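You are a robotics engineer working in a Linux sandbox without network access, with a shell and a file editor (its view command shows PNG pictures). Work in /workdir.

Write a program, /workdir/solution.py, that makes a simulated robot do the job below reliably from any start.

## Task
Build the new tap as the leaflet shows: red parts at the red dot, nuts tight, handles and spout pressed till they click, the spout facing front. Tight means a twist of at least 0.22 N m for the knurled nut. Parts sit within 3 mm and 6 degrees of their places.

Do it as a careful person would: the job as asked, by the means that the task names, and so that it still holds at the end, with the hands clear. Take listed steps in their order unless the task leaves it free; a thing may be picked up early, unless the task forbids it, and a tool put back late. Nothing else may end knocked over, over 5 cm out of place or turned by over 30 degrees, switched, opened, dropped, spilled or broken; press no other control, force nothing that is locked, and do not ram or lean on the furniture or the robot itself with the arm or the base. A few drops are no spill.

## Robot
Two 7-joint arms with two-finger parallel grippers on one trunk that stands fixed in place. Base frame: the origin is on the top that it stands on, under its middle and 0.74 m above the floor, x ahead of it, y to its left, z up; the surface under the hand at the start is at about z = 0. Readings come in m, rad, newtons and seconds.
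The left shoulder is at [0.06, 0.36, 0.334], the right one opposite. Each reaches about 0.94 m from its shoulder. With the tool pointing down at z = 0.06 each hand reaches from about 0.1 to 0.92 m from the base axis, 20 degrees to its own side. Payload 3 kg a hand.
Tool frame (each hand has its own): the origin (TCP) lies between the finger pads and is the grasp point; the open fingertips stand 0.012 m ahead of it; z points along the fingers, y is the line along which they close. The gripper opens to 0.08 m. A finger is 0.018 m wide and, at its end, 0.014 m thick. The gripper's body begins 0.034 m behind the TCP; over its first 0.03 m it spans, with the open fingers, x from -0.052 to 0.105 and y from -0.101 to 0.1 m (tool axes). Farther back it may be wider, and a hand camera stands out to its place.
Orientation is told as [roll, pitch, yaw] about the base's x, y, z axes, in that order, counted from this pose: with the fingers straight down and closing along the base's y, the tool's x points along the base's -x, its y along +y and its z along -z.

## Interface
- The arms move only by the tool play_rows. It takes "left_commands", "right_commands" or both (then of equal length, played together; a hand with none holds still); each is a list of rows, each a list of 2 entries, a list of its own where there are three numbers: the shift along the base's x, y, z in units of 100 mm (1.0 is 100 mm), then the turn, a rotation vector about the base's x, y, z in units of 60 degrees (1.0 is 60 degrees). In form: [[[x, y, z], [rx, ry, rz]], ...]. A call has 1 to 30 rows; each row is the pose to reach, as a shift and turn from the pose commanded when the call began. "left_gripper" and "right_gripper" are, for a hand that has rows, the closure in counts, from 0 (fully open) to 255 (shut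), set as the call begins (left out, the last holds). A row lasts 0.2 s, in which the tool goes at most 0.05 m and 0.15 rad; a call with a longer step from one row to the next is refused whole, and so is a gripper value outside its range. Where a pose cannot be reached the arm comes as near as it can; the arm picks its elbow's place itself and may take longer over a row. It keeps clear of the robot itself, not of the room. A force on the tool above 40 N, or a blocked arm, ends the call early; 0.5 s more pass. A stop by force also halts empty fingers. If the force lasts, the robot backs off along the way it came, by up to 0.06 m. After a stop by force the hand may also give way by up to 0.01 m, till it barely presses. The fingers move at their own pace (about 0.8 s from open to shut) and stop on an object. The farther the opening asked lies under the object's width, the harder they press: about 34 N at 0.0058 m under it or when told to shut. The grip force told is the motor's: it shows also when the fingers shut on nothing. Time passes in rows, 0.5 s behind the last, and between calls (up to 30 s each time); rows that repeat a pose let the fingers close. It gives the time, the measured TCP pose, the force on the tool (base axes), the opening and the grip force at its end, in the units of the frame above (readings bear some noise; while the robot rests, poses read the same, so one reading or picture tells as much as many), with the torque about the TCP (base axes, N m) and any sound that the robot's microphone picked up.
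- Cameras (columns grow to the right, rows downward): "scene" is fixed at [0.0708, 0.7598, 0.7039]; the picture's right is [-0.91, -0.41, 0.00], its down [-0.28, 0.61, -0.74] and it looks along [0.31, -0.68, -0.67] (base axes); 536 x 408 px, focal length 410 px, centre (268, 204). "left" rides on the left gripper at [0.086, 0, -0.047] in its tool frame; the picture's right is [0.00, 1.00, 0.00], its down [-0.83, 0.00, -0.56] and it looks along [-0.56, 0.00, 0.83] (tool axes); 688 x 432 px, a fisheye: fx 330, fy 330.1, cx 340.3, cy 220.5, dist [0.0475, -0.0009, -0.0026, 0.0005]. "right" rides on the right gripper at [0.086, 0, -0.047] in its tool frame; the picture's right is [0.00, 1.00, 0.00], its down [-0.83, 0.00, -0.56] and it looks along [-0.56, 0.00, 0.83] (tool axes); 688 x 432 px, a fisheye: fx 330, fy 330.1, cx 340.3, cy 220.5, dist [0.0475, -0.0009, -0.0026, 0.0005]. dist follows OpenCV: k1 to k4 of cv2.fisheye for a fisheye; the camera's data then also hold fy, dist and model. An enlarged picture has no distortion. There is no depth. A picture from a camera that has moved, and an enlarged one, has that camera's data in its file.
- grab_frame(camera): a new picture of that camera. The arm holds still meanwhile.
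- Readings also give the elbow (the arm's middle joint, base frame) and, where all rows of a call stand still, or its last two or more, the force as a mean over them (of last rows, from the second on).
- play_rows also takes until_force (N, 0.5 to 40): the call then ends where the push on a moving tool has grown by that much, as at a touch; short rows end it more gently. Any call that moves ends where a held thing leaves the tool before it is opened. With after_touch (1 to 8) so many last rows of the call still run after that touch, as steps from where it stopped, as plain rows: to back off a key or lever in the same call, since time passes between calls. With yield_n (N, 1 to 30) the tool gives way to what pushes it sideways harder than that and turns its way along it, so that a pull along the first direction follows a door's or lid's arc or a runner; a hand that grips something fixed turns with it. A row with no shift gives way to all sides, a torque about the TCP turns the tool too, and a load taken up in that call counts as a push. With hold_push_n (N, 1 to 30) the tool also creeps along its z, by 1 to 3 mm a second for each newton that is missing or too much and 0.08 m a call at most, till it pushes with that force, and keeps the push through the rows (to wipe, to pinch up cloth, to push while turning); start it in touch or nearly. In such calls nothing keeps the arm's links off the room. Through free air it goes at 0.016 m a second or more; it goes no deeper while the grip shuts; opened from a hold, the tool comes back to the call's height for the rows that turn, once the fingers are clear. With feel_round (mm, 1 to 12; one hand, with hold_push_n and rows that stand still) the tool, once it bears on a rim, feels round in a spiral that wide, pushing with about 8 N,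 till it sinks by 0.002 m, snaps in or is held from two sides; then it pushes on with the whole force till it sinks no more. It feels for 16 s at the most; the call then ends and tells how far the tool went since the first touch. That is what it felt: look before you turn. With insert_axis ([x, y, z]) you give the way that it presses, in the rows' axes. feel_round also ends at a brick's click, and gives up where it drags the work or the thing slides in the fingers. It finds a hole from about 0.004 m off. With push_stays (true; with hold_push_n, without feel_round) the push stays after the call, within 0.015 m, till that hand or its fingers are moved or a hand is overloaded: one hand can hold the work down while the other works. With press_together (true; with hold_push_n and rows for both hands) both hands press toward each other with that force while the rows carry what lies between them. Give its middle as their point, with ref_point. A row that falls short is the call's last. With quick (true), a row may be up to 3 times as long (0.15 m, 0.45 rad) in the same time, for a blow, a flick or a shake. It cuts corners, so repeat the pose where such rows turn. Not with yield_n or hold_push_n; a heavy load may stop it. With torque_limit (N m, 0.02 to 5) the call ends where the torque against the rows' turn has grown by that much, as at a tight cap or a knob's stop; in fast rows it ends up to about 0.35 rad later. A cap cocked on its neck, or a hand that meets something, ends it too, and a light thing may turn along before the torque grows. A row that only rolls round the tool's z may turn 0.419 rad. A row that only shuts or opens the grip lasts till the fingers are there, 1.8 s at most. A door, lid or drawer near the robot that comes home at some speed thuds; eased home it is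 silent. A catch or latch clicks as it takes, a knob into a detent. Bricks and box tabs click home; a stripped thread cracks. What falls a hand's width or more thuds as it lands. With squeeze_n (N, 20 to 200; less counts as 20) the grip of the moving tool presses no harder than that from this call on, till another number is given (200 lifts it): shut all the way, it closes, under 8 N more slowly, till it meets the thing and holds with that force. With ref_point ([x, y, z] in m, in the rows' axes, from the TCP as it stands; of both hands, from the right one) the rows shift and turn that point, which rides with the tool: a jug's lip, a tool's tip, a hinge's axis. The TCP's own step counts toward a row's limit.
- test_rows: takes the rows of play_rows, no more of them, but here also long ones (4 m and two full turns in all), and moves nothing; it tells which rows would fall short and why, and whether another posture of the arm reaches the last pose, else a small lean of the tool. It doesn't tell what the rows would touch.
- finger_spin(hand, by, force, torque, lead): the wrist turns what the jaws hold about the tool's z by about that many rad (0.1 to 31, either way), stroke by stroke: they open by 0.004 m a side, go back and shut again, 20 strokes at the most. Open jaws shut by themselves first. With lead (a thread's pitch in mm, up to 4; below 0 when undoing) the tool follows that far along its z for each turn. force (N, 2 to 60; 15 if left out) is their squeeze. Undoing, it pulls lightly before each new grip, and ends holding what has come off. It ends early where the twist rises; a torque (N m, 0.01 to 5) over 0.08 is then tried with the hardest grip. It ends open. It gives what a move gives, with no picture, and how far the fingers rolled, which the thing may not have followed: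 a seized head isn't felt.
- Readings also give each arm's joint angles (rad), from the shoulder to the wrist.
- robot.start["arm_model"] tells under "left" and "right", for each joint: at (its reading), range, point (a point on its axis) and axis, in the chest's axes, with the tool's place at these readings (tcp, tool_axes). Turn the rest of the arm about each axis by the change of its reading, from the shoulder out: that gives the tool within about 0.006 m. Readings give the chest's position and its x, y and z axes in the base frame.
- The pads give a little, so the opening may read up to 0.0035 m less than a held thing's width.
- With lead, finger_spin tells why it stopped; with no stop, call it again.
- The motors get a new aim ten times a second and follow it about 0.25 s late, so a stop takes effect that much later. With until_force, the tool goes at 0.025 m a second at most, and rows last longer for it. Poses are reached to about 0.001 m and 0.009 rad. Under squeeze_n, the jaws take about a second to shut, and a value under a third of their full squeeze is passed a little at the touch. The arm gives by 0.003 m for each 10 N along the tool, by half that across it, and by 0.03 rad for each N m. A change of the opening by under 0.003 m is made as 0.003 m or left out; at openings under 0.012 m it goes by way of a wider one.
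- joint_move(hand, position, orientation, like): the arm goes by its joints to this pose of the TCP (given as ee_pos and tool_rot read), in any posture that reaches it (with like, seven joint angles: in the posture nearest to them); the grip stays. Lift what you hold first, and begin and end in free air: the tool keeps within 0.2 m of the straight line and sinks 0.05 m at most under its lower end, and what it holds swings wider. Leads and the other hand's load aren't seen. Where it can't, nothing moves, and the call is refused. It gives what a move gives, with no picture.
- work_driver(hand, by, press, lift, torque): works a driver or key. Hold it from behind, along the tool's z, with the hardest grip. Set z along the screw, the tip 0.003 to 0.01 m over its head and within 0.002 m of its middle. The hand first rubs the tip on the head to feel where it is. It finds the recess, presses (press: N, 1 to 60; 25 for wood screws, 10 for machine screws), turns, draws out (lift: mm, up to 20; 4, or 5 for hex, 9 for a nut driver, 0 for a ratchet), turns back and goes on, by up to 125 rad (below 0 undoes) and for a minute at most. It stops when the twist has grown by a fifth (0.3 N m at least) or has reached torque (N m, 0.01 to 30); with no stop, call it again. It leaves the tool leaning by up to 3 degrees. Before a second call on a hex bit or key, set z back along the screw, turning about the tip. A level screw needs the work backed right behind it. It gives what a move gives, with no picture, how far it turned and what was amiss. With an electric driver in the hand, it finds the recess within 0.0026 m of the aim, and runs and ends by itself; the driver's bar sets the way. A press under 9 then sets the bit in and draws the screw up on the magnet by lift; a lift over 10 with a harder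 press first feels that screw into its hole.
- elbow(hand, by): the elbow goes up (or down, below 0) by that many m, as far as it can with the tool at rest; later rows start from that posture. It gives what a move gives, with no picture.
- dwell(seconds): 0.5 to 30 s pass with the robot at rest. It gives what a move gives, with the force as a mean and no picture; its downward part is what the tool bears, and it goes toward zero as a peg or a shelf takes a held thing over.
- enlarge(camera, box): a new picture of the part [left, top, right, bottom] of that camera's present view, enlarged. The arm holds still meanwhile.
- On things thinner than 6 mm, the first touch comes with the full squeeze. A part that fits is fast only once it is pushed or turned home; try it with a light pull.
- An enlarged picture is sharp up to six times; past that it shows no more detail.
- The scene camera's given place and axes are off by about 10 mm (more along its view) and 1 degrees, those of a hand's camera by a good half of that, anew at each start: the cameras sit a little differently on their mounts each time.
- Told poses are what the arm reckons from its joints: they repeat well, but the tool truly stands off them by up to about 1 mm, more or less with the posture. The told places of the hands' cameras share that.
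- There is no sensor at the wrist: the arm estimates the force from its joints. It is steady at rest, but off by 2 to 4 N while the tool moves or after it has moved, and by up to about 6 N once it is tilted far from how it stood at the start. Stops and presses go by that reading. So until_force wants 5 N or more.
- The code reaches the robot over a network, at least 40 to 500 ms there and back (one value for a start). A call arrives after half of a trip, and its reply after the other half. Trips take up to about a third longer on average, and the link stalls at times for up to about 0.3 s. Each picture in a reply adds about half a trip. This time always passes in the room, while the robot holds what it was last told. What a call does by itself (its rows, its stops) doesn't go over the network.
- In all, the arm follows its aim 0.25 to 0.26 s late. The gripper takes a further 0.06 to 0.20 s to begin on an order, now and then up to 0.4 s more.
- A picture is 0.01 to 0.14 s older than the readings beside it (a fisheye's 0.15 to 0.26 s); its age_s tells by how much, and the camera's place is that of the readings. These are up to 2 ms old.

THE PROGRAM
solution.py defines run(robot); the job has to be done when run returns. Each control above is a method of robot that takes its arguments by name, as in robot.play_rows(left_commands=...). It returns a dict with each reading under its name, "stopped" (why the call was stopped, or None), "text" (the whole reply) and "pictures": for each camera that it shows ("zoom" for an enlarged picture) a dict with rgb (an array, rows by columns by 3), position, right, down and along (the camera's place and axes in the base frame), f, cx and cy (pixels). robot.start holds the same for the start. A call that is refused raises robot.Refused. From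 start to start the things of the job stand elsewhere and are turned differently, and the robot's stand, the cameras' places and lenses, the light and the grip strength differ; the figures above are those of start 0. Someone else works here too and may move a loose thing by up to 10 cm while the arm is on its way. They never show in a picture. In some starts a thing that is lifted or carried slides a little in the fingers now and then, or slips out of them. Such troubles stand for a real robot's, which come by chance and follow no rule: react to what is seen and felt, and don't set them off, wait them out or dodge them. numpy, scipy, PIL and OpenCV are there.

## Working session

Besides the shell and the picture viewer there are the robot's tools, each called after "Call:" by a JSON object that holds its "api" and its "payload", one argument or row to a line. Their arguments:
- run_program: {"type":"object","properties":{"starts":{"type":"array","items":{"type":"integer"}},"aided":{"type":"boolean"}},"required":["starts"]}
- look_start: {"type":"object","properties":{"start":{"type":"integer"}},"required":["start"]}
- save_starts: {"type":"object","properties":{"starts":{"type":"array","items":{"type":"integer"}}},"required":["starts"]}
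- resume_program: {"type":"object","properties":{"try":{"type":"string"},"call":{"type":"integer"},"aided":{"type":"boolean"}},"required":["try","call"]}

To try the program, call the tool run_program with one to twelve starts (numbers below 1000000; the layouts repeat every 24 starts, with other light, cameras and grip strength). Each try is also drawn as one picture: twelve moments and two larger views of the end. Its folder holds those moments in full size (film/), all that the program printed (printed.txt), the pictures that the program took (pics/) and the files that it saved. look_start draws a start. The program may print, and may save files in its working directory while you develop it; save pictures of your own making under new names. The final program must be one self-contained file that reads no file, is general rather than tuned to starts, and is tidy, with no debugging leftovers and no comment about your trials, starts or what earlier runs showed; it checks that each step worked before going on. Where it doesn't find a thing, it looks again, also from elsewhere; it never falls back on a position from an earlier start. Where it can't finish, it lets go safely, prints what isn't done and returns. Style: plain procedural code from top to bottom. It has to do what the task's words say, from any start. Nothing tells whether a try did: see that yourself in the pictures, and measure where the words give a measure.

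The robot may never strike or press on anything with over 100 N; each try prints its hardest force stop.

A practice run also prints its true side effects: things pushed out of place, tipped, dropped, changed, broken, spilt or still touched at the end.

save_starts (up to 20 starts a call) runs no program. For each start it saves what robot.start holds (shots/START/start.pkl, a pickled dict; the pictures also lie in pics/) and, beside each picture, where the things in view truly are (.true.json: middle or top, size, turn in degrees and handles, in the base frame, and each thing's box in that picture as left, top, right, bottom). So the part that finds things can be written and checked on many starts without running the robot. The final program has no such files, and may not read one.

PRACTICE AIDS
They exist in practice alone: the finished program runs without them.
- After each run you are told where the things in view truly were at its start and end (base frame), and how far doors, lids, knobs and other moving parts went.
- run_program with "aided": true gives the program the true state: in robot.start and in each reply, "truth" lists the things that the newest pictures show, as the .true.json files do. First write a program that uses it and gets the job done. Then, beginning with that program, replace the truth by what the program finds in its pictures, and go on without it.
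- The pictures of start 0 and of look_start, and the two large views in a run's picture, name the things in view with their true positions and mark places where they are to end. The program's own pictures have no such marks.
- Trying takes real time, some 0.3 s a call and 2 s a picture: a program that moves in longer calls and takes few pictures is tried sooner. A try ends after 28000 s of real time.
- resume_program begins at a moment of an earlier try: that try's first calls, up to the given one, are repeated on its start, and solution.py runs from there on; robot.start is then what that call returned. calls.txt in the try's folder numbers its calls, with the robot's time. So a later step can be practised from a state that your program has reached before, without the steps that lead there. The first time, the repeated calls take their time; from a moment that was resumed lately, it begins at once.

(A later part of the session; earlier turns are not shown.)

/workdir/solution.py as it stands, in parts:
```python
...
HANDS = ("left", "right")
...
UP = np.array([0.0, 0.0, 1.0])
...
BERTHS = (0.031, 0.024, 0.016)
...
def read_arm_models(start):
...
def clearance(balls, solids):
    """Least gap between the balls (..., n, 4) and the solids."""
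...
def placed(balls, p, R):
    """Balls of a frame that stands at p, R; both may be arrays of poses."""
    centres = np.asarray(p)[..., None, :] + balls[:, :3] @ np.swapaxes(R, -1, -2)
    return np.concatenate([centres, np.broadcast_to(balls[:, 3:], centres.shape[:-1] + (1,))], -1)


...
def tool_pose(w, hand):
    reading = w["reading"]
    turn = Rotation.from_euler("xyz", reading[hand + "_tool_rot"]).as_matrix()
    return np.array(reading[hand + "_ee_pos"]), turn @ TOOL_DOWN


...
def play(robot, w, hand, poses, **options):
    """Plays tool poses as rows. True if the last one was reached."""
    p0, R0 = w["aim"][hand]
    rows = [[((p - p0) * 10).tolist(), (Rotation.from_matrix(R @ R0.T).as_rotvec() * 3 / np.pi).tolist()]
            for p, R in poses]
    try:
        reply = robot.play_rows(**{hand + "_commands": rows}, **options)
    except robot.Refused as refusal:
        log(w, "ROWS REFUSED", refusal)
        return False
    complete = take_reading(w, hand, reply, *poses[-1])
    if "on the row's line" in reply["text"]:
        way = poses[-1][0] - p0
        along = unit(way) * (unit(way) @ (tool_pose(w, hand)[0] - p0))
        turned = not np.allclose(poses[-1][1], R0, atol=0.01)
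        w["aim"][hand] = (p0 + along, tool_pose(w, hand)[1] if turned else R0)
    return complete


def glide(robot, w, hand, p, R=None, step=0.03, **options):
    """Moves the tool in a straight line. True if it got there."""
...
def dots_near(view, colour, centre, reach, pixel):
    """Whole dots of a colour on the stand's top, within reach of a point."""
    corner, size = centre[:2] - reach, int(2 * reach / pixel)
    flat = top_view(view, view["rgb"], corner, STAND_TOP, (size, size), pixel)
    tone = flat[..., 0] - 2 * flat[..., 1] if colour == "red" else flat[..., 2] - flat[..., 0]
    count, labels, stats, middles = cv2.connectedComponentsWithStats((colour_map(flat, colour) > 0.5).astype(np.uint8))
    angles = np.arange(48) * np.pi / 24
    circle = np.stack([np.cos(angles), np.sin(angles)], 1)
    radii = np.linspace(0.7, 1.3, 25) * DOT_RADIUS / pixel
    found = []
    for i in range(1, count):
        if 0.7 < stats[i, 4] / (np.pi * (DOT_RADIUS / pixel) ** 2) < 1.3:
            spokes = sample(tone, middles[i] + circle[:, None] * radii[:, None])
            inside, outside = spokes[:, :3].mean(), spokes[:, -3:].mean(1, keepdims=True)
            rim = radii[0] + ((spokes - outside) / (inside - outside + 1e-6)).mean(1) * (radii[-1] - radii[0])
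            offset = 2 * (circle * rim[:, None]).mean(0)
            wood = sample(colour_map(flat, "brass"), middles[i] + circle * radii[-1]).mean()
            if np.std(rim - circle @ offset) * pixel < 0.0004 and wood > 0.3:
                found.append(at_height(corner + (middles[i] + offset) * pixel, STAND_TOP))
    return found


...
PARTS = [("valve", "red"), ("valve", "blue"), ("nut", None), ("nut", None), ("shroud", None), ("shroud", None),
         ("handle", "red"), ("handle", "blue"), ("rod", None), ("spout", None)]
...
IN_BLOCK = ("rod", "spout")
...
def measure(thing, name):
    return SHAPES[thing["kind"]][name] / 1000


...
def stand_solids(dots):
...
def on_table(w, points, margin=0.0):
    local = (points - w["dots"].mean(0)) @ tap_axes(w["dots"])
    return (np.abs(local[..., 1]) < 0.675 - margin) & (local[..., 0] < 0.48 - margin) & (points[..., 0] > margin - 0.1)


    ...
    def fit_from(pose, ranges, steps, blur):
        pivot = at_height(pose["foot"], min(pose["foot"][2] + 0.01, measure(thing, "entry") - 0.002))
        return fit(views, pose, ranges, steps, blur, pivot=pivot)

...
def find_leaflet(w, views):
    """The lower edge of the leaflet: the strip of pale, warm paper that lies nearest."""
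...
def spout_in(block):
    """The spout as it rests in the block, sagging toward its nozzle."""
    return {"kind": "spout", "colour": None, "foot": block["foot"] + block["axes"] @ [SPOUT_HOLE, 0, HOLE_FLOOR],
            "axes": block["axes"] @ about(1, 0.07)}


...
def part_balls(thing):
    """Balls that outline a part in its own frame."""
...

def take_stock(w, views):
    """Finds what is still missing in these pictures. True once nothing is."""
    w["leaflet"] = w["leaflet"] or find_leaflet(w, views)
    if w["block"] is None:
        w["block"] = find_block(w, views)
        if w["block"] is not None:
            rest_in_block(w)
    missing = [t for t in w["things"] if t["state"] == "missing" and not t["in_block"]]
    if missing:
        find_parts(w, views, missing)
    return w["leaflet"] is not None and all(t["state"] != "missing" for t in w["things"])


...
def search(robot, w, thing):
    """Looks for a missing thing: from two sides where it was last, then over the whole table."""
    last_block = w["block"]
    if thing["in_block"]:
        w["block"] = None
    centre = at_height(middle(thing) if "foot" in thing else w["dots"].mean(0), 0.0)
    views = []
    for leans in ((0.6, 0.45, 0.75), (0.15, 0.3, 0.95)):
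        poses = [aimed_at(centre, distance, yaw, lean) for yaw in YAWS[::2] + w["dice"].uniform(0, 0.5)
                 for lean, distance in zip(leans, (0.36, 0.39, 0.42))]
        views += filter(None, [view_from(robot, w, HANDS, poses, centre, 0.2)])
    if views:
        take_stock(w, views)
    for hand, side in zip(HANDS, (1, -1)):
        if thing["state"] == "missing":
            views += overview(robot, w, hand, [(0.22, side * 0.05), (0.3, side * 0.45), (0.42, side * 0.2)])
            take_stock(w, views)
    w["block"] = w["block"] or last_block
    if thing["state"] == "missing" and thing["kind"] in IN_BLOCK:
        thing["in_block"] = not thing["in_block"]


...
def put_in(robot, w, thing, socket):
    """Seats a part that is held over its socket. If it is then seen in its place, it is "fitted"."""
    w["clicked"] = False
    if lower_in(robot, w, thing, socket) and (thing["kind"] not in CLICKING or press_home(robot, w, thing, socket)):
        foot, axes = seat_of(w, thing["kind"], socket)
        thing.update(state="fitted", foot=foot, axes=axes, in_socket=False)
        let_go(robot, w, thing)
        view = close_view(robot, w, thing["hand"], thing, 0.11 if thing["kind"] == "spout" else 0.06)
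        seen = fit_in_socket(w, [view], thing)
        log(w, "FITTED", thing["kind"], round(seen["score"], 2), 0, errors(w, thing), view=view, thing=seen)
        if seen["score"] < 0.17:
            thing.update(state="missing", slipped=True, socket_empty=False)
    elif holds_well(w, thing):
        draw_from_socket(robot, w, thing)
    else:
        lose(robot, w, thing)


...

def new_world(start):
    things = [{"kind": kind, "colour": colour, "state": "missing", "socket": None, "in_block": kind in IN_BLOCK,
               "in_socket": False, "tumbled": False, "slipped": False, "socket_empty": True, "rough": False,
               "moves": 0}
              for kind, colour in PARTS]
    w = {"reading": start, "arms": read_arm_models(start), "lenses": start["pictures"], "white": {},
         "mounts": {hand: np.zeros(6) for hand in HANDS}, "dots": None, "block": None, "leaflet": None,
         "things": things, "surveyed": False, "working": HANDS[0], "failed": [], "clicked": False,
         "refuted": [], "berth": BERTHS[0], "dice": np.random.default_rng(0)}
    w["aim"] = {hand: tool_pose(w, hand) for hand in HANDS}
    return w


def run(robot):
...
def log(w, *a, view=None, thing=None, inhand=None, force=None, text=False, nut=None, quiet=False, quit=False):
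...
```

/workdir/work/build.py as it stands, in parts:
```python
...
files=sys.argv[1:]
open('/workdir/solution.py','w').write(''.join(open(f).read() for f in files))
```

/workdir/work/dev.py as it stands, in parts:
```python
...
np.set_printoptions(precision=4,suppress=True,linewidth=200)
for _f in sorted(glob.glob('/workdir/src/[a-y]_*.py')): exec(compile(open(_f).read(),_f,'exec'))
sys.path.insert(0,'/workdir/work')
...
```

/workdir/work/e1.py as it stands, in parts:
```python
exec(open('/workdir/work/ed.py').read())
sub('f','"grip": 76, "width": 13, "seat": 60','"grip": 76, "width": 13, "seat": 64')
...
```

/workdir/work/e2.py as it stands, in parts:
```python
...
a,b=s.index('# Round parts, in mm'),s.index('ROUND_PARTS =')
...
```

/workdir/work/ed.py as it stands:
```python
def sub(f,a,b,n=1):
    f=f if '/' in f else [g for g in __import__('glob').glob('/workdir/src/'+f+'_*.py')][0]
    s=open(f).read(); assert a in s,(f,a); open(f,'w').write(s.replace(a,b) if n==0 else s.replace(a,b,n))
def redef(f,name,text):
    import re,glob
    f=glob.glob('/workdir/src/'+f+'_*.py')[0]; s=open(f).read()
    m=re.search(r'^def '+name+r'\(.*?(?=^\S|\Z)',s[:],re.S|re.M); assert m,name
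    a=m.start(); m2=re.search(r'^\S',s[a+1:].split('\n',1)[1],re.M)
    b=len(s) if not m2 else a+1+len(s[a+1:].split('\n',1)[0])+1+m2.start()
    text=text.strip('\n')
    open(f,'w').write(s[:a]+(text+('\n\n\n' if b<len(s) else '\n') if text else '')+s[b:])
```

```bash
cd /workdir && python3 - <<'E'
exec(open('work/ed.py').read())
sub('f','''    return (np.abs(local[..., 1]) < 0.675 - margin) & (local[..., 0] < 0.48 - margin) & (points[..., 0] > margin - 0.1)''',
'''    return np.min([0.675 - np.abs(local[..., 1]), 0.48 - local[..., 0], points[..., 0] + 0.02], 0) > margin''')
sub('j','''if seen["score"] < 0.17:''','''if seen["score"] < (0.12 if thing["kind"] == "rod" else 0.17):''')
E
cat > work/final.py <<'E'
import glob,re,ast
s=''.join(open(f).read() for f in sorted(glob.glob('/workdir/src/[a-y]_*.py')))
s='\n'.join(l for l in s.split('\n') if not l.strip().startswith('log(')).replace(' as refusal','')
tree=ast.parse(s); open('/workdir/solution.py','w').write(s)
names=[n.id for n in ast.walk(tree) if isinstance(n,ast.Name) and isinstance(n.ctx,ast.Load)]
import builtins
top=set()
for n in tree.body:
    if isinstance(n,ast.FunctionDef): top.add(n.name)
    elif isinstance(n,ast.Assign): top|={m.id for t in n.targets for m in ast.walk(t) if isinstance(m,ast.Name)}
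    elif isinstance(n,(ast.Import,ast.ImportFrom)): top|={a.asname or a.name for a in n.names}
print('unused top:',[t for t in top if t not in names and t!='run'])
for n in tree.body:
    if isinstance(n,ast.FunctionDef):
        st={m.id for m in ast.walk(n) if isinstance(m,ast.Name) and isinstance(m.ctx,ast.Store)}|{a.arg for a in ast.walk(n) if isinstance(a,ast.arg)}|{m.name for m in ast.walk(n) if isinstance(m,ast.FunctionDef) and m is not n}
        ld={m.id for m in ast.walk(n) if isinstance(m,ast.Name) and isinstance(m.ctx,ast.Load)}
        if st-ld-{'_'}: print('unused in',n.name,st-ld-{'_'})
        if ld-st-top-set(dir(builtins)): print('undefined in',n.name,ld-st-top-set(dir(builtins)))
print(len(s.split('\n')),'lines')
for i,l in enumerate(s.split('\n')):
    if len(l)>120: print(i+1,l)
E
python3 work/final.py
```

```text
unused top: []
unused in dots_near {'labels'}
1717 lines
332         points += [[q1, q2, 0.0, bend, 0.0, np.pi - bend - q2, roll] for q2, bend in ((-0.3, 2.2), (-0.5, 1.9), (0.0, 1.9))]
612     pieces = [(0.0415, radii.max()), (heights[-1], radii[-1])] if thing["kind"] == "valve" else [(heights[-1], radii.max())]
852             rough = [fit_on_table(views, pose, reach, 0.2, (step,)) for pose in resting(thing, spot, tilt, np.arange(14) * np.pi / 7)]
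868     guesses = [fit_from(dict(thing, foot=foot + z * UP, axes=axes), [0, 0, 0, sway, sway, turn], [step] * 5 + [0.06], 0.0012)
1057     return [[(p + about(2, yaw) @ [aside, 0, 0], tool_rotation(yaw, lean), 0.5 * rank + 200 * abs(aside)) for yaw in yaws]
1286             thing.update(spout_in(w["block"]) if thing["kind"] == "spout" else {"foot": foot, "axes": axes}, state="loose")
1428     gaps = [clearance(placed(part_balls(thing), now["foot"] + shifts + z * UP, now["axes"]), stand_solids(w["dots"])[:1])
1597     glide(robot, w, hand, plan["p"] + correction + (measure(thing, "entry") + 0.006 - foot[2]) * UP, step=0.005, until_force=8)
1622         spare = [t for t in w["things"] if t["kind"] == kind and t["colour"] in (None, socket) and t["state"] != "fitted"]
1653     """One stroke on a nut. Where the twist rises, it goes a little on, as hard as the pads can. Gives angle and stop."""
```

```bash
cd /workdir && python3 - <<'E'
exec(open('work/ed.py').read())
sub('e','count, labels, stats','count, _, stats')
sub('d','''np.pi - bend - q2, roll] for q2''','''np.pi - bend - q2, roll]
                   for q2''')
sub('f','''    pieces = [(0.0415, radii.max()), (heights[-1], radii[-1])] if thing["kind"] == "valve" else [(heights[-1], radii.max())]
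''','''    pieces = [(heights[-1], radii.max())]
    if thing["kind"] == "valve":
        pieces = [(0.0415, radii.max()), (heights[-1], radii[-1])]
''')
sub('g','''0.2, (step,)) for pose in''','''0.2, (step,))
                     for pose in''')
sub('g','''    guesses = [fit_from(dict(thing, foot=foot + z * UP, axes=axes), [0, 0, 0, sway, sway, turn], [step] * 5 + [0.06], 0.0012)
''','''    turns = [0, 0, 0, sway, sway, turn]
    guesses = [fit_from(dict(thing, foot=foot + z * UP, axes=axes), turns, [step] * 5 + [0.06], 0.0012)
''')
sub('h','''200 * abs(aside)) for yaw in yaws]
''','''200 * abs(aside))
             for yaw in yaws]
''')
sub('i','''            thing.update(spout_in(w["block"]) if thing["kind"] == "spout" else {"foot": foot, "axes": axes}, state="loose")
''','''            axes = spout_in(w["block"])["axes"] if thing["kind"] == "spout" else axes
            thing.update(foot=foot, axes=axes, state="loose")
''')
sub('j','''    gaps = [clearance(placed(part_balls(thing), now["foot"] + shifts + z * UP, now["axes"]), stand_solids(w["dots"])[:1])
''','''    stand = stand_solids(w["dots"])[:1]
    gaps = [clearance(placed(part_balls(thing), now["foot"] + shifts + z * UP, now["axes"]), stand)
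''')
sub('j','''    glide(robot, w, hand, plan["p"] + correction + (measure(thing, "entry") + 0.006 - foot[2]) * UP, step=0.005, until_force=8)
''','''    above = (measure(thing, "entry") + 0.006 - foot[2]) * UP
    glide(robot, w, hand, plan["p"] + correction + above, step=0.005, until_force=8)
''')
sub('j','''        spare = [t for t in w["things"] if t["kind"] == kind and t["colour"] in (None, socket) and t["state"] != "fitted"]
''','''        spare = [t for t in w["things"]
                 if t["kind"] == kind and t["colour"] in (None, socket) and t["state"] != "fitted"]
''')
sub('j','''One stroke on a nut. Where the twist rises, it goes a little on, as hard as the pads can. Gives angle and stop.''',
'''One stroke on a nut; from a stop it goes on till the pads slip. Gives the angle and whether it stopped.''')
sub('i','''    w["leaflet"] = w["leaflet"] or find_leaflet(w, views)
''','''    if not views:
        return False
    w["leaflet"] = w["leaflet"] or find_leaflet(w, views)
''')
sub('i','''    if views:
        take_stock(w, views)
''','''    take_stock(w, views)
''')
redef('j','new_world','''
def new_world(start):
    """What is known at the start. A part's state goes from "missing" by "loose" and "held" to "fitted"."""
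    things = [{"kind": kind, "colour": colour, "state": "missing", "socket": None, "in_block": kind in IN_BLOCK,
               "in_socket": False, "socket_empty": True, "tumbled": False, "slipped": False, "rough": False, "moves": 0}
              for kind, colour in PARTS]
    w = {"reading": start, "arms": read_arm_models(start), "lenses": start["pictures"], "white": {},
         "mounts": {hand: np.zeros(6) for hand in HANDS}, "dots": None, "block": None, "leaflet": None,
         "things": things, "surveyed": False, "working": HANDS[0], "failed": [], "clicked": False,
         "refuted": [], "berth": BERTHS[0], "dice": np.random.default_rng(0)}
    w["aim"] = {hand: tool_pose(w, hand) for hand in HANDS}
    return w
''')
E
python3 work/final.py && grep -n "truth\|open(\|log(\|#.*\(start\|trial\|run \)" solution.py; cp solution.py work/final_v1.py
```

```text
unused top: []
1728 lines
708:        smooth = cv2.GaussianBlur(np.log(view["rgb"] + 25), (0, 0), blur)
```

Call:
{"api": "run_program", "payload": {
  "starts": [83,84,85,86,87,88,89,90,91,92,93,95],
  "aided": false
}}

```text
start 83: the program ran to its end; ended at 749 s after 417 calls; force stops 0; side effects: none; picture: runs/040_start83/film.png
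truly, at the start (base frame, m): red valve middle [0.452, 0.432, 0.03], turned 75.0 degrees; chrome shroud middle [0.175, 0.02, 0.018], turned -82.0 degrees; blue valve middle [0.404, 0.105, 0.03], turned -35.0 degrees; chrome shroud middle [0.41, 0.318, 0.018], turned 11.0 degrees; lift rod middle [0.378, -0.145, 0.046], turned -85.0 degrees; knurled nut middle [0.318, 0.214, 0.008], turned -64.0 degrees; red tap handle middle [0.257, -0.241, 0.016], turned -105.0 degrees; knurled nut middle [0.317, 0.343, 0.008], turned 105.0 degrees; blue tap handle middle [0.165, -0.073, 0.016], turned -15.0 degrees; curved spout middle [0.389, -0.274, 0.083], turned 5.0 degrees; leaflet middle [0.583, 0.08, 0.133], turned -83.0 degrees; parts block middle [0.381, -0.193, 0.014], turned -85.0 degrees
truly, at the end (base frame, m): red valve middle [0.272, 0.097, 0.094], turned 15.0 degrees; chrome shroud middle [0.28, -0.006, 0.082], turned -127.0 degrees; blue valve middle [0.28, -0.005, 0.094], turned 176.0 degrees; chrome shroud middle [0.271, 0.096, 0.082], turned -49.0 degrees; lift rod middle [0.295, 0.048, 0.104], turned 65.0 degrees; knurled nut middle [0.28, -0.005, 0.085], turned -49.0 degrees; red tap handle middle [0.272, 0.097, 0.124], turned -90.0 degrees; knurled nut middle [0.272, 0.097, 0.086], turned 119.0 degrees; blue tap handle middle [0.28, -0.005, 0.124], turned 15.0 degrees; curved spout middle [0.229, 0.042, 0.144], turned -86.0 degrees
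The tap is built.

start 84: the program ran to its end; ended at 822 s after 418 calls; force stops 0; side effects: none; picture: runs/040_start84/film.png
truly, at the start (base frame, m): red valve middle [0.208, 0.25, 0.03], turned -60.0 degrees; blue valve middle [0.378, 0.097, 0.03], turned -97.0 degrees; chrome shroud middle [0.459, 0.28, 0.018], turned -118.0 degrees; lift rod middle [0.422, -0.126, 0.046], turned -90.0 degrees; knurled nut middle [0.269, 0.226, 0.008], turned 23.0 degrees; red tap handle middle [0.221, -0.332, 0.016], turned -118.0 degrees; knurled nut middle [0.257, 0.323, 0.008], turned 17.0 degrees; blue tap handle middle [0.285, -0.177, 0.016], turned 107.0 degrees; curved spout middle [0.421, -0.255, 0.083], turned 0.0 degrees; leaflet middle [0.599, -0.004, 0.133], turned -92.0 degrees; parts block middle [0.421, -0.174, 0.014], turned -90.0 degrees
truly, at the end (base frame, m): chrome shroud middle [0.284, -0.04, 0.082], turned -67.0 degrees; blue valve middle [0.283, -0.04, 0.094], turned -82.0 degrees; chrome shroud middle [0.279, 0.063, 0.082], turned -148.0 degrees; lift rod middle [0.3, 0.01, 0.104], turned 60.0 degrees; knurled nut middle [0.279, 0.062, 0.085], turned 18.0 degrees; red tap handle middle [0.279, 0.062, 0.124], turned -132.0 degrees; blue tap handle middle [0.283, -0.04, 0.124], turned 167.0 degrees; curved spout middle [0.234, 0.009, 0.144], turned -87.0 degrees
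The tap is built.

start 85: the program ran to its end; ended at 813 s after 445 calls; force stops 0; side effects: none; picture: runs/040_start85/film.png
truly, at the start (base frame, m): red valve middle [0.223, 0.199, 0.03], turned 21.0 degrees; chrome shroud middle [0.153, 0.261, 0.018], turned -117.0 degrees; blue valve middle [0.224, 0.093, 0.03], turned 91.0 degrees; chrome shroud middle [0.402, 0.034, 0.018], turned -56.0 degrees; lift rod middle [0.421, -0.243, 0.046], turned -74.0 degrees; knurled nut middle [0.449, 0.158, 0.008], turned -69.0 degrees; red tap handle middle [0.304, -0.335, 0.016], turned 84.0 degrees; knurled nut middle [0.427, 0.259, 0.008], turned -63.0 degrees; blue tap handle middle [0.17, -0.221, 0.016], turned -28.0 degrees; curved spout middle [0.455, -0.368, 0.083], turned 16.0 degrees; leaflet middle [0.634, -0.06, 0.133], turned -89.0 degrees; parts block middle [0.433, -0.29, 0.014], turned -74.0 degrees
truly, at the end (base frame, m): red valve middle [0.321, -0.005, 0.094], turned 7.0 degrees; chrome shroud middle [0.328, -0.107, 0.082], turned 173.0 degrees; blue valve middle [0.329, -0.106, 0.094], turned 61.0 degrees; chrome shroud middle [0.32, -0.005, 0.082], turned -101.0 degrees; lift rod middle [0.343, -0.055, 0.104], turned 61.0 degrees; knurled nut middle [0.321, -0.004, 0.086], turned -16.0 degrees; red tap handle middle [0.321, -0.005, 0.124], turned 84.0 degrees; knurled nut middle [0.329, -0.106, 0.085], turned -99.0 degrees; blue tap handle middle [0.329, -0.106, 0.124], turned 61.0 degrees; curved spout middle [0.278, -0.06, 0.144], turned -84.0 degrees
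The tap is built.

start 86: the program ran to its end; ended at 723 s after 425 calls; force stops 0; side effects: none; picture: runs/040_start86/film.png
truly, at the start (base frame, m): red valve middle [0.189, 0.283, 0.03], turned -105.0 degrees; chrome shroud middle [0.359, 0.347, 0.018], turned 66.0 degrees; blue valve middle [0.127, 0.126, 0.03], turned 78.0 degrees; chrome shroud middle [0.413, -0.022, 0.018], turned -95.0 degrees; lift rod middle [0.407, -0.179, 0.046], turned -106.0 degrees; knurled nut middle [0.179, 0.141, 0.008], turned -172.0 degrees; red tap handle middle [0.173, -0.274, 0.016], turned -86.0 degrees; knurled nut middle [0.421, 0.153, 0.008], turned -70.0 degrees; blue tap handle middle [0.113, -0.16, 0.016], turned -180.0 degrees; curved spout middle [0.37, -0.303, 0.083], turned -16.0 degrees; leaflet middle [0.598, 0.041, 0.133], turned -87.0 degrees; parts block middle [0.392, -0.225, 0.014], turned -106.0 degrees
truly, at the end (base frame, m): chrome shroud middle [0.287, 0.011, 0.082], turned 66.0 degrees; chrome shroud middle [0.291, -0.091, 0.082], turned -95.0 degrees; lift rod middle [0.309, -0.042, 0.104], turned 44.0 degrees; red tap handle middle [0.286, 0.01, 0.124], turned -146.0 degrees; knurled nut middle [0.286, 0.01, 0.086], turned -27.0 degrees; blue tap handle middle [0.291, -0.092, 0.124], turned -104.0 degrees; curved spout middle [0.242, -0.043, 0.144], turned -88.0 degrees
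The tap is built.

start 87: the program ran to its end; ended at 760 s after 421 calls; force stops 0; side effects: none; picture: runs/040_start87/film.png
truly, at the start (base frame, m): red valve middle [0.147, 0.107, 0.03], turned 169.0 degrees; chrome shroud middle [0.407, 0.136, 0.018], turned 155.0 degrees; blue valve middle [0.146, 0.239, 0.03], turned 139.0 degrees; chrome shroud middle [0.241, 0.27, 0.018], turned -6.0 degrees; lift rod middle [0.425, -0.15, 0.046], turned -100.0 degrees; knurled nut middle [0.413, 0.231, 0.008], turned -119.0 degrees; red tap handle middle [0.141, -0.215, 0.016], turned 89.0 degrees; knurled nut middle [0.34, 0.329, 0.008], turned -157.0 degrees; blue tap handle middle [0.228, -0.034, 0.016], turned -93.0 degrees; curved spout middle [0.401, -0.277, 0.083], turned -10.0 degrees; leaflet middle [0.637, 0.029, 0.133], turned -90.0 degrees; parts block middle [0.415, -0.198, 0.014], turned -100.0 degrees
truly, at the end (base frame, m): chrome shroud middle [0.305, 0.09, 0.082], turned -147.0 degrees; chrome shroud middle [0.308, -0.011, 0.082], turned -96.0 degrees; lift rod middle [0.328, 0.039, 0.104], turned -25.0 degrees; knurled nut middle [0.306, 0.091, 0.086], turned -108.0 degrees; red tap handle middle [0.306, 0.091, 0.124], turned 44.0 degrees; knurled nut middle [0.308, -0.011, 0.086], turned -161.0 degrees; blue tap handle middle [0.308, -0.011, 0.124], turned -168.0 degrees; curved spout middle [0.26, 0.038, 0.144], turned -88.0 degrees
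The tap is built.

start 88: the program ran to its end; ended at 751 s after 436 calls; force stops 1, the hardest at 40 N; side effects: none; picture: runs/040_start88/film.png
truly, at the start (base frame, m): red valve middle [0.106, 0.218, 0.03], turned -38.0 degrees; chrome shroud middle [0.558, 0.371, 0.018], turned -105.0 degrees; blue valve middle [0.412, 0.308, 0.03], turned -73.0 degrees; chrome shroud middle [0.179, 0.43, 0.018], turned 66.0 degrees; lift rod middle [0.434, -0.061, 0.046], turned -111.0 degrees; knurled nut middle [0.239, 0.167, 0.008], turned -52.0 degrees; red tap handle middle [0.174, -0.159, 0.016], turned 77.0 degrees; knurled nut middle [0.322, 0.332, 0.008], turned -105.0 degrees; blue tap handle middle [0.135, -0.022, 0.016], turned -7.0 degrees; curved spout middle [0.387, -0.182, 0.083], turned -21.0 degrees; leaflet middle [0.615, 0.052, 0.133], turned -94.0 degrees; parts block middle [0.416, -0.106, 0.014], turned -111.0 degrees
truly, at the end (base frame, m): chrome shroud middle [0.315, 0.104, 0.082], turned -180.0 degrees; blue valve middle [0.315, 0.003, 0.094], turned -104.0 degrees; chrome shroud middle [0.314, 0.002, 0.082], turned -9.0 degrees; lift rod middle [0.335, 0.053, 0.104], turned 40.0 degrees; knurled nut middle [0.315, 0.105, 0.086], turned 5.0 degrees; red tap handle middle [0.315, 0.105, 0.124], turned 49.0 degrees; knurled nut middle [0.315, 0.003, 0.086], turned -78.0 degrees; blue tap handle middle [0.315, 0.003, 0.124], turned 54.0 degrees; curved spout middle [0.268, 0.053, 0.144], turned -89.0 degrees
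The tap is built.

start 89: the program ran to its end; ended at 703 s after 426 calls; force stops 0; side effects: none; picture: runs/040_start89/film.png
truly, at the start (base frame, m): red valve middle [0.373, -0.089, 0.03], turned 66.0 degrees; chrome shroud middle [0.458, 0.078, 0.018], turned 76.0 degrees; blue valve middle [0.414, -0.016, 0.03], turned 176.0 degrees; chrome shroud middle [0.115, -0.163, 0.018], turned -72.0 degrees; lift rod middle [0.45, -0.381, 0.046], turned -76.0 degrees; knurled nut middle [0.208, -0.012, 0.008], turned -123.0 degrees; red tap handle middle [0.226, -0.561, 0.016], turned -76.0 degrees; knurled nut middle [0.397, 0.039, 0.008], turned -80.0 degrees; blue tap handle middle [0.395, -0.267, 0.016], turned -115.0 degrees; curved spout middle [0.48, -0.506, 0.083], turned 14.0 degrees; parts block middle [0.46, -0.428, 0.014], turned -76.0 degrees; leaflet middle [0.646, -0.293, 0.133], turned -90.0 degrees
truly, at the end (base frame, m): red valve middle [0.317, -0.175, 0.094], turned 51.0 degrees; chrome shroud middle [0.317, -0.176, 0.082], turned -28.0 degrees; blue valve middle [0.322, -0.277, 0.094], turned -154.0 degrees; chrome shroud middle [0.322, -0.278, 0.082], turned 3.0 degrees; lift rod middle [0.339, -0.227, 0.104], turned 74.0 degrees; knurled nut middle [0.322, -0.277, 0.086], turned 174.0 degrees; red tap handle middle [0.317, -0.175, 0.124], turned -31.0 degrees; knurled nut middle [0.317, -0.175, 0.086], turned -22.0 degrees; blue tap handle middle [0.322, -0.277, 0.124], turned -115.0 degrees; curved spout middle [0.273, -0.229, 0.144], turned -87.0 degrees
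The tap is built.

start 90: the program ran to its end; ended at 872 s after 455 calls; force stops 0; side effects: none; picture: runs/040_start90/film.png
truly, at the start (base frame, m): red valve middle [0.207, 0.131, 0.03], turned 47.0 degrees; chrome shroud middle [0.427, 0.377, 0.018], turned -53.0 degrees; blue valve middle [0.138, 0.117, 0.03], turned -31.0 degrees; chrome shroud middle [0.41, 0.161, 0.018], turned 103.0 degrees; lift rod middle [0.453, -0.096, 0.046], turned -117.0 degrees; knurled nut middle [0.344, 0.369, 0.008], turned -105.0 degrees; red tap handle middle [0.18, -0.128, 0.016], turned -64.0 degrees; knurled nut middle [0.318, 0.567, 0.008], turned 74.0 degrees; blue tap handle middle [0.233, -0.041, 0.016], turned -63.0 degrees; curved spout middle [0.393, -0.211, 0.083], turned -27.0 degrees; leaflet middle [0.603, 0.177, 0.133], turned -86.0 degrees; parts block middle [0.43, -0.139, 0.014], turned -117.0 degrees
truly, at the end (base frame, m): red valve middle [0.282, 0.203, 0.094], turned 47.0 degrees; chrome shroud middle [0.282, 0.202, 0.082], turned -113.0 degrees; chrome shroud middle [0.29, 0.101, 0.082], turned 43.0 degrees; lift rod middle [0.306, 0.154, 0.104], turned 154.0 degrees; knurled nut middle [0.282, 0.202, 0.086], turned -78.0 degrees; red tap handle middle [0.282, 0.203, 0.124], turned 45.0 degrees; knurled nut middle [0.29, 0.101, 0.086], turned -34.0 degrees; blue tap handle middle [0.29, 0.101, 0.124], turned -48.0 degrees; curved spout middle [0.239, 0.149, 0.144], turned -88.0 degrees
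The tap is built.

start 91: the program ran to its end; ended at 888 s after 495 calls; force stops 0; side effects: none; picture: runs/040_start91/film.png
truly, at the start (base frame, m): red valve middle [0.397, 0.273, 0.03], turned -129.0 degrees; blue valve middle [0.319, 0.493, 0.03], turned 80.0 degrees; chrome shroud middle [0.18, 0.432, 0.018], turned -125.0 degrees; lift rod middle [0.401, 0.0, 0.046], turned -118.0 degrees; knurled nut middle [0.268, 0.299, 0.008], turned 137.0 degrees; red tap handle middle [0.143, -0.158, 0.016], turned -68.0 degrees; knurled nut middle [0.357, 0.355, 0.008], turned 89.0 degrees; blue tap handle middle [0.247, -0.173, 0.016], turned 1.0 degrees; curved spout middle [0.34, -0.114, 0.083], turned -27.0 degrees; leaflet middle [0.593, 0.093, 0.133], turned -90.0 degrees; parts block middle [0.378, -0.042, 0.014], turned -117.0 degrees
truly, at the end (base frame, m): red valve middle [0.277, 0.157, 0.094], turned 161.0 degrees; chrome shroud middle [0.278, 0.055, 0.082], turned -51.0 degrees; blue valve middle [0.277, 0.055, 0.094], turned 35.0 degrees; chrome shroud middle [0.277, 0.157, 0.082], turned 99.0 degrees; lift rod middle [0.296, 0.104, 0.104], turned 137.0 degrees; knurled nut middle [0.277, 0.055, 0.085], turned 129.0 degrees; red tap handle middle [0.277, 0.157, 0.124], turned -39.0 degrees; knurled nut middle [0.277, 0.157, 0.085], turned 52.0 degrees; blue tap handle middle [0.277, 0.055, 0.124], turned -59.0 degrees; curved spout middle [0.23, 0.106, 0.144], turned -91.0 degrees
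The tap is built.

start 92: the program ran to its end; ended at 946 s after 454 calls; force stops 0; side effects: none; picture: runs/040_start92/film.png
truly, at the start (base frame, m): red valve middle [0.226, 0.295, 0.03], turned 129.0 degrees; chrome shroud middle [0.037, 0.221, 0.018], turned -78.0 degrees; blue valve middle [0.359, 0.354, 0.03], turned -156.0 degrees; chrome shroud middle [0.453, 0.308, 0.018], turned -41.0 degrees; lift rod middle [0.373, -0.187, 0.046], turned -99.0 degrees; knurled nut middle [0.288, 0.196, 0.008], turned -83.0 degrees; red tap handle middle [0.204, -0.267, 0.016], turned -105.0 degrees; knurled nut middle [0.287, 0.353, 0.008], turned 112.0 degrees; blue tap handle middle [0.158, -0.155, 0.016], turned 175.0 degrees; curved spout middle [0.352, -0.314, 0.083], turned -9.0 degrees; leaflet middle [0.561, 0.011, 0.133], turned -97.0 degrees; parts block middle [0.364, -0.235, 0.014], turned -99.0 degrees
truly, at the end (base frame, m): chrome shroud middle [0.277, -0.066, 0.082], turned -17.0 degrees; blue valve middle [0.277, -0.066, 0.094], turned 174.0 degrees; chrome shroud middle [0.275, 0.036, 0.082], turned -41.0 degrees; lift rod middle [0.297, -0.017, 0.104], turned -39.0 degrees; red tap handle middle [0.275, 0.036, 0.124], turned -135.0 degrees; blue tap handle middle [0.277, -0.066, 0.124], turned 99.0 degrees; curved spout middle [0.229, -0.016, 0.144], turned -90.0 degrees
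The tap is built.

start 93: the program ran to its end; ended at 685 s after 417 calls; force stops 0; side effects: none; picture: runs/040_start93/film.png
truly, at the start (base frame, m): red valve middle [0.254, 0.378, 0.03], turned -162.0 degrees; chrome shroud middle [0.38, 0.177, 0.018], turned -173.0 degrees; blue valve middle [0.263, -0.014, 0.03], turned 45.0 degrees; chrome shroud middle [0.403, 0.381, 0.018], turned 74.0 degrees; lift rod middle [0.364, -0.156, 0.046], turned -115.0 degrees; knurled nut middle [0.378, 0.269, 0.008], turned 98.0 degrees; red tap handle middle [0.212, -0.159, 0.016], turned -122.0 degrees; knurled nut middle [0.505, 0.483, 0.008], turned -48.0 degrees; blue tap handle middle [0.138, -0.099, 0.016], turned -68.0 degrees; curved spout middle [0.308, -0.272, 0.083], turned -25.0 degrees; leaflet middle [0.613, 0.115, 0.133], turned -92.0 degrees; parts block middle [0.342, -0.199, 0.014], turned -115.0 degrees
truly, at the end (base frame, m): red valve middle [0.302, 0.162, 0.094], turned -147.0 degrees; chrome shroud middle [0.291, 0.06, 0.082], turned -128.0 degrees; blue valve middle [0.292, 0.06, 0.094], turned 89.0 degrees; chrome shroud middle [0.302, 0.163, 0.082], turned 44.0 degrees; lift rod middle [0.316, 0.11, 0.104], turned 35.0 degrees; knurled nut middle [0.292, 0.06, 0.086], turned 122.0 degrees; red tap handle middle [0.302, 0.162, 0.124], turned -93.0 degrees; knurled nut middle [0.301, 0.162, 0.085], turned -114.0 degrees; blue tap handle middle [0.292, 0.06, 0.124], turned -128.0 degrees; curved spout middle [0.25, 0.115, 0.144], turned -95.0 degrees
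The tap is built.

start 95: the program ran to its end; ended at 834 s after 420 calls; force stops 0; side effects: none; picture: runs/040_start95/film.png
truly, at the start (base frame, m): red valve middle [0.272, 0.394, 0.03], turned -142.0 degrees; blue valve middle [0.392, 0.065, 0.03], turned -47.0 degrees; chrome shroud middle [0.402, 0.207, 0.018], turned 154.0 degrees; lift rod middle [0.463, -0.218, 0.046], turned -89.0 degrees; knurled nut middle [0.245, 0.128, 0.008], turned -69.0 degrees; red tap handle middle [0.287, -0.336, 0.016], turned 76.0 degrees; knurled nut middle [0.337, 0.313, 0.008], turned -65.0 degrees; blue tap handle middle [0.339, -0.228, 0.016], turned -55.0 degrees; curved spout middle [0.465, -0.348, 0.083], turned 1.0 degrees; leaflet middle [0.63, 0.002, 0.133], turned -90.0 degrees; parts block middle [0.463, -0.267, 0.014], turned -89.0 degrees
truly, at the end (base frame, m): chrome shroud middle [0.32, -0.081, 0.082], turned 142.0 degrees; blue valve middle [0.32, -0.08, 0.094], turned -2.0 degrees; chrome shroud middle [0.314, 0.022, 0.082], turned 154.0 degrees; lift rod middle [0.338, -0.029, 0.104], turned -28.0 degrees; red tap handle middle [0.313, 0.021, 0.124], turned 91.0 degrees; knurled nut middle [0.32, -0.08, 0.086], turned -57.0 degrees; blue tap handle middle [0.32, -0.08, 0.124], turned -130.0 degrees; curved spout middle [0.27, -0.032, 0.144], turned -86.0 degrees
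The tap is built.
```

View /workdir/runs/040_start92/film.png

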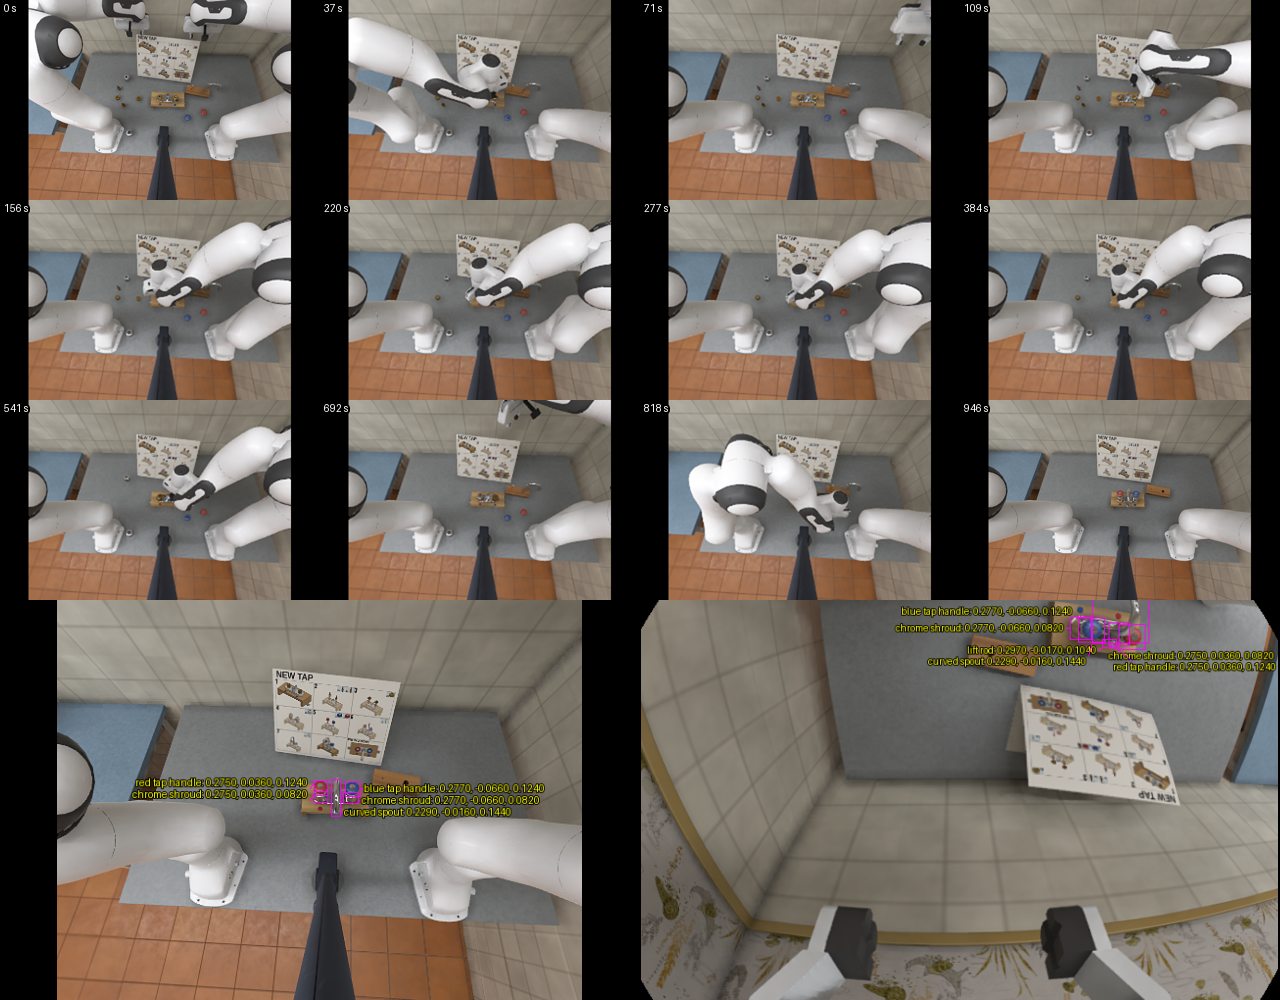

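```bash
cd /workdir && ls runs/040_start91; for d in runs/040*; do echo -n "${d:14}:$(grep -c enlarge $d/calls.txt) "; done; echo; awk '{print NF}' runs/040*/calls.txt | sort | uniq -c
```

```text
calls.txt
film
film.png
pics
printed.txt
solution.py
83:54 84:54 85:57 86:55 87:54 88:57 89:53 90:57 91:60 92:58 93:53 95:54 
   5220 4
```

```bash
cd /workdir && cmp solution.py work/final_v1.py && echo same && wc -l solution.py && python3 -m py_compile solution.py && grep -nE "open\(|truth|pickle|imwrite|\.save\(|np\.load|start [0-9]+|trial|debug" solution.py | head -20; ls runs | grep '^040' ; for d in runs/040_*; do echo "$d: $(cat $d/printed.txt | tr '\n' '|') calls=$(wc -l < $d/calls.txt) pics=$(ls $d/pics/*.png | wc -l)"; done
```

```text
same
1727 solution.py
040_start83
040_start84
040_start85
040_start86
040_start87
040_start88
040_start89
040_start90
040_start91
040_start92
040_start93
040_start95
runs/040_start83: The tap is built.| calls=417 pics=57
runs/040_start84: The tap is built.| calls=417 pics=57
runs/040_start85: The tap is built.| calls=443 pics=60
runs/040_start86: The tap is built.| calls=423 pics=58
runs/040_start87: The tap is built.| calls=420 pics=57
runs/040_start88: The tap is built.| calls=436 pics=60
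runs/040_start89: The tap is built.| calls=426 pics=56
runs/040_start90: The tap is built.| calls=454 pics=60
runs/040_start91: The tap is built.| calls=495 pics=63
runs/040_start92: The tap is built.| calls=452 pics=61
runs/040_start93: The tap is built.| calls=417 pics=56
runs/040_start95: The tap is built.| calls=420 pics=57
```

```bash
cd /workdir && ls runs/040_start88 && head -30 runs/040_start88/calls.txt && grep -n -i -E "stop|force|left the|slip|thud" runs/040_*/calls.txt | head -40
```

```text
calls.txt
film
film.png
pics
printed.txt
solution.py
1 2.4 s joint_move
2 4.8 s joint_move
3 6.0 s dwell
4 6.1 s enlarge
5 9.3 s joint_move
6 10.4 s dwell
7 10.6 s enlarge
8 13.2 s joint_move
9 14.3 s dwell
10 14.5 s enlarge
11 17.3 s joint_move
12 18.4 s dwell
13 18.6 s enlarge
14 20.8 s joint_move
15 22.0 s dwell
16 22.1 s enlarge
17 24.8 s joint_move
18 26.0 s dwell
19 26.1 s enlarge
20 30.1 s joint_move
21 31.1 s joint_move
22 32.3 s dwell
23 32.4 s enlarge
24 37.1 s joint_move
25 38.3 s joint_move
26 39.5 s dwell
27 39.6 s enlarge
28 42.3 s joint_move
29 43.4 s dwell
30 43.6 s enlarge
```

```bash
cd /workdir && cmp runs/040_start88/solution.py solution.py && echo "run 040 used this file"; python3 - <<'E'
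import difflib
def seq(s):
    out=[]
    for l in open(f'runs/040_start{s}/calls.txt'):
        p=l.split()
        out.append((p[0],p[1],' '.join(p[3:])))
    return out
b=seq(83)
for s in (84,85,86,87,88,89,90,91,92,93,95):
    a=seq(s)
    sm=difflib.SequenceMatcher(None,[x[2] for x in b],[x[2] for x in a],autojunk=False)
    print('start',s,'end',a[-1][1], 'spins at',[x[0] for x in a if 'spin' in x[2]])
    for op,i1,i2,j1,j2 in sm.get_opcodes():
        if op!='equal' and abs((j2-j1)-(i2-i1))>=4:
            print('   ',op,i1,i2,j1,j2,'t',a[min(j1,len(a)-1)][1],''.join(x[2][0] for x in a[j1:j2]))
E
sed -n '/^def run/,$p' solution.py
```

```text
run 040 used this file
start 84 end 821.8 spins at []
    delete 59 63 62 62 t 110.9 
    insert 190 190 184 189 t 368.4 ppppp
start 85 end 812.5 spins at []
    insert 0 0 0 36 t 1.9 jjjdejdejdejdejdejjjdejjjdejjdejjjde
    delete 25 35 61 61 t 94.1 
    delete 40 69 66 66 t 109.1 
    replace 190 191 185 191 t 324.7 pppppp
    insert 300 300 297 311 t 542.4 pppdepppppdepp
    insert 301 301 312 326 t 611.7 jjpdeppppjpppp
start 86 end 723.3 spins at []
    delete 0 33 0 0 t 2.3 
    insert 69 69 36 83 t 56.9 dejdejdejdejdejdejjdejjdejdejpppdeppppjdeppppde
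    insert 104 104 118 192 t 191.4 jjjjpdeppppppppppppppppppppppppppppppppppppppppppppppppppppppppppppppppppp
    delete 210 283 298 298 t 533.3 
    delete 307 319 324 324 t 587.9 
start 87 end 759.9 spins at []
    delete 125 212 120 120 t 186.9 
    insert 301 301 209 278 t 358.5 pdepppppppppppppppppppppppppppppppppppppppppppppppppppppppppppppppppp
    insert 319 319 296 318 t 538.9 pppdeppppjjdeppppdejjj
start 88 end 751.3 spins at []
    insert 4 4 4 32 t 9.3 jdejdejdejdejdejjdejjdejdejj
    delete 38 70 66 66 t 111.8 
    insert 94 94 90 106 t 144.3 ppjdejdejpdepppp
    replace 190 191 200 205 t 344.6 ppppp
    insert 283 283 295 316 t 527.3 jjjpdeppppjjdeppppdej
    delete 317 334 350 350 t 622.9 
    insert 352 352 368 372 t 644.5 pppp
start 89 end 702.7 spins at []
    delete 2 7 2 2 t 5.4 
    insert 24 24 19 28 t 26.7 dejjjdejj
    delete 59 69 64 64 t 106.4 
    delete 125 212 118 118 t 177.8 
    insert 301 301 207 277 t 340.8 pdeppppppppppppppppppppppppppppppppppppppppppppppppppppppppppppppppppp
    insert 328 328 304 325 t 517.7 jdeppppdejjjpdeppppjj
    insert 352 352 353 357 t 590.6 pppp
start 90 end 872.1 spins at []
    delete 2 7 2 2 t 7.3 
    insert 23 23 18 27 t 30.4 jjdejjdej
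    delete 63 70 66 66 t 123.0 
    insert 190 190 187 199 t 361.7 pppppppppppj
    delete 216 221 223 223 t 420.9 
    insert 328 328 332 340 t 647.9 dejdejjp
    insert 352 352 366 389 t 727.2 ppppppdejjpdeppppjjdepp
start 91 end 887.8 spins at []
    insert 67 67 70 77 t 112.0 pdepppp
    insert 69 69 81 86 t 125.9 dejde
    insert 78 78 95 111 t 152.3 jjppppjpdeppppjj
    replace 190 191 226 231 t 398.1 ppppp
    insert 328 328 368 404 t 688.9 jppppjpdeppppjjdeppppppdejjjpdeppppj
start 92 end 945.8 spins at []
    insert 0 0 0 33 t 2.5 jjdejdejdejdejdejdejjdejjdejjjdej
    delete 30 34 63 63 t 114.6 
    insert 37 37 66 75 t 131.9 pppdepppp
    delete 43 68 84 84 t 168.2 
    insert 105 105 122 191 t 232.2 pdepppppppppppppppppppppppppppppppppppppppppppppppppppppppppppppppppp
    insert 106 106 192 208 t 393.1 pdepppppjjdejjde
    insert 190 190 292 297 t 618.9 ppppp
    replace 220 278 328 331 t 715.2 jjj
    delete 310 327 363 363 t 791.3 
start 93 end 684.8 spins at []
    delete 64 70 62 62 t 100.9 
    insert 106 106 99 188 t 156.2 pdeppppjjdeppppdejjjpdepppppppppppppppppppppppppppppppppppppppppppppppppppppppppppppppppp
    insert 190 190 272 277 t 477.8 ppppp
    delete 217 286 303 303 t 522.3 
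    delete 315 330 332 332 t 569.4 
start 95 end 833.7 spins at []
    insert 34 34 32 40 t 57.4 jdejjjde
    delete 64 87 70 70 t 137.6 
    delete 104 190 87 87 t 167.7 
    insert 211 211 108 115 t 200.2 pdepppp
    insert 212 212 116 125 t 214.6 jdeppppde
    insert 301 301 214 284 t 424.8 pdeppppppppppppppppppppppppppppppppppppppppppppppppppppppppppppppppppp
    insert 327 327 309 330 t 625.8 jdeppppdejjjjpdeppppj
    delete 402 406 409 409 t 797.7 
def run(robot):
    w = new_world(robot.start)
    left_to_do = list(STEPS)
    if survey(robot, w):
        for kind, socket in STEPS:
            if not fit_part(robot, w, kind, socket) or (kind == "nut" and not tighten(robot, w, socket)):
                break
            left_to_do.pop(0)
    for hand in HANDS:
        park(robot, w, hand)
    print("Not done: " + ", ".join(map(" ".join, left_to_do)) if left_to_do else "The tap is built.")
```

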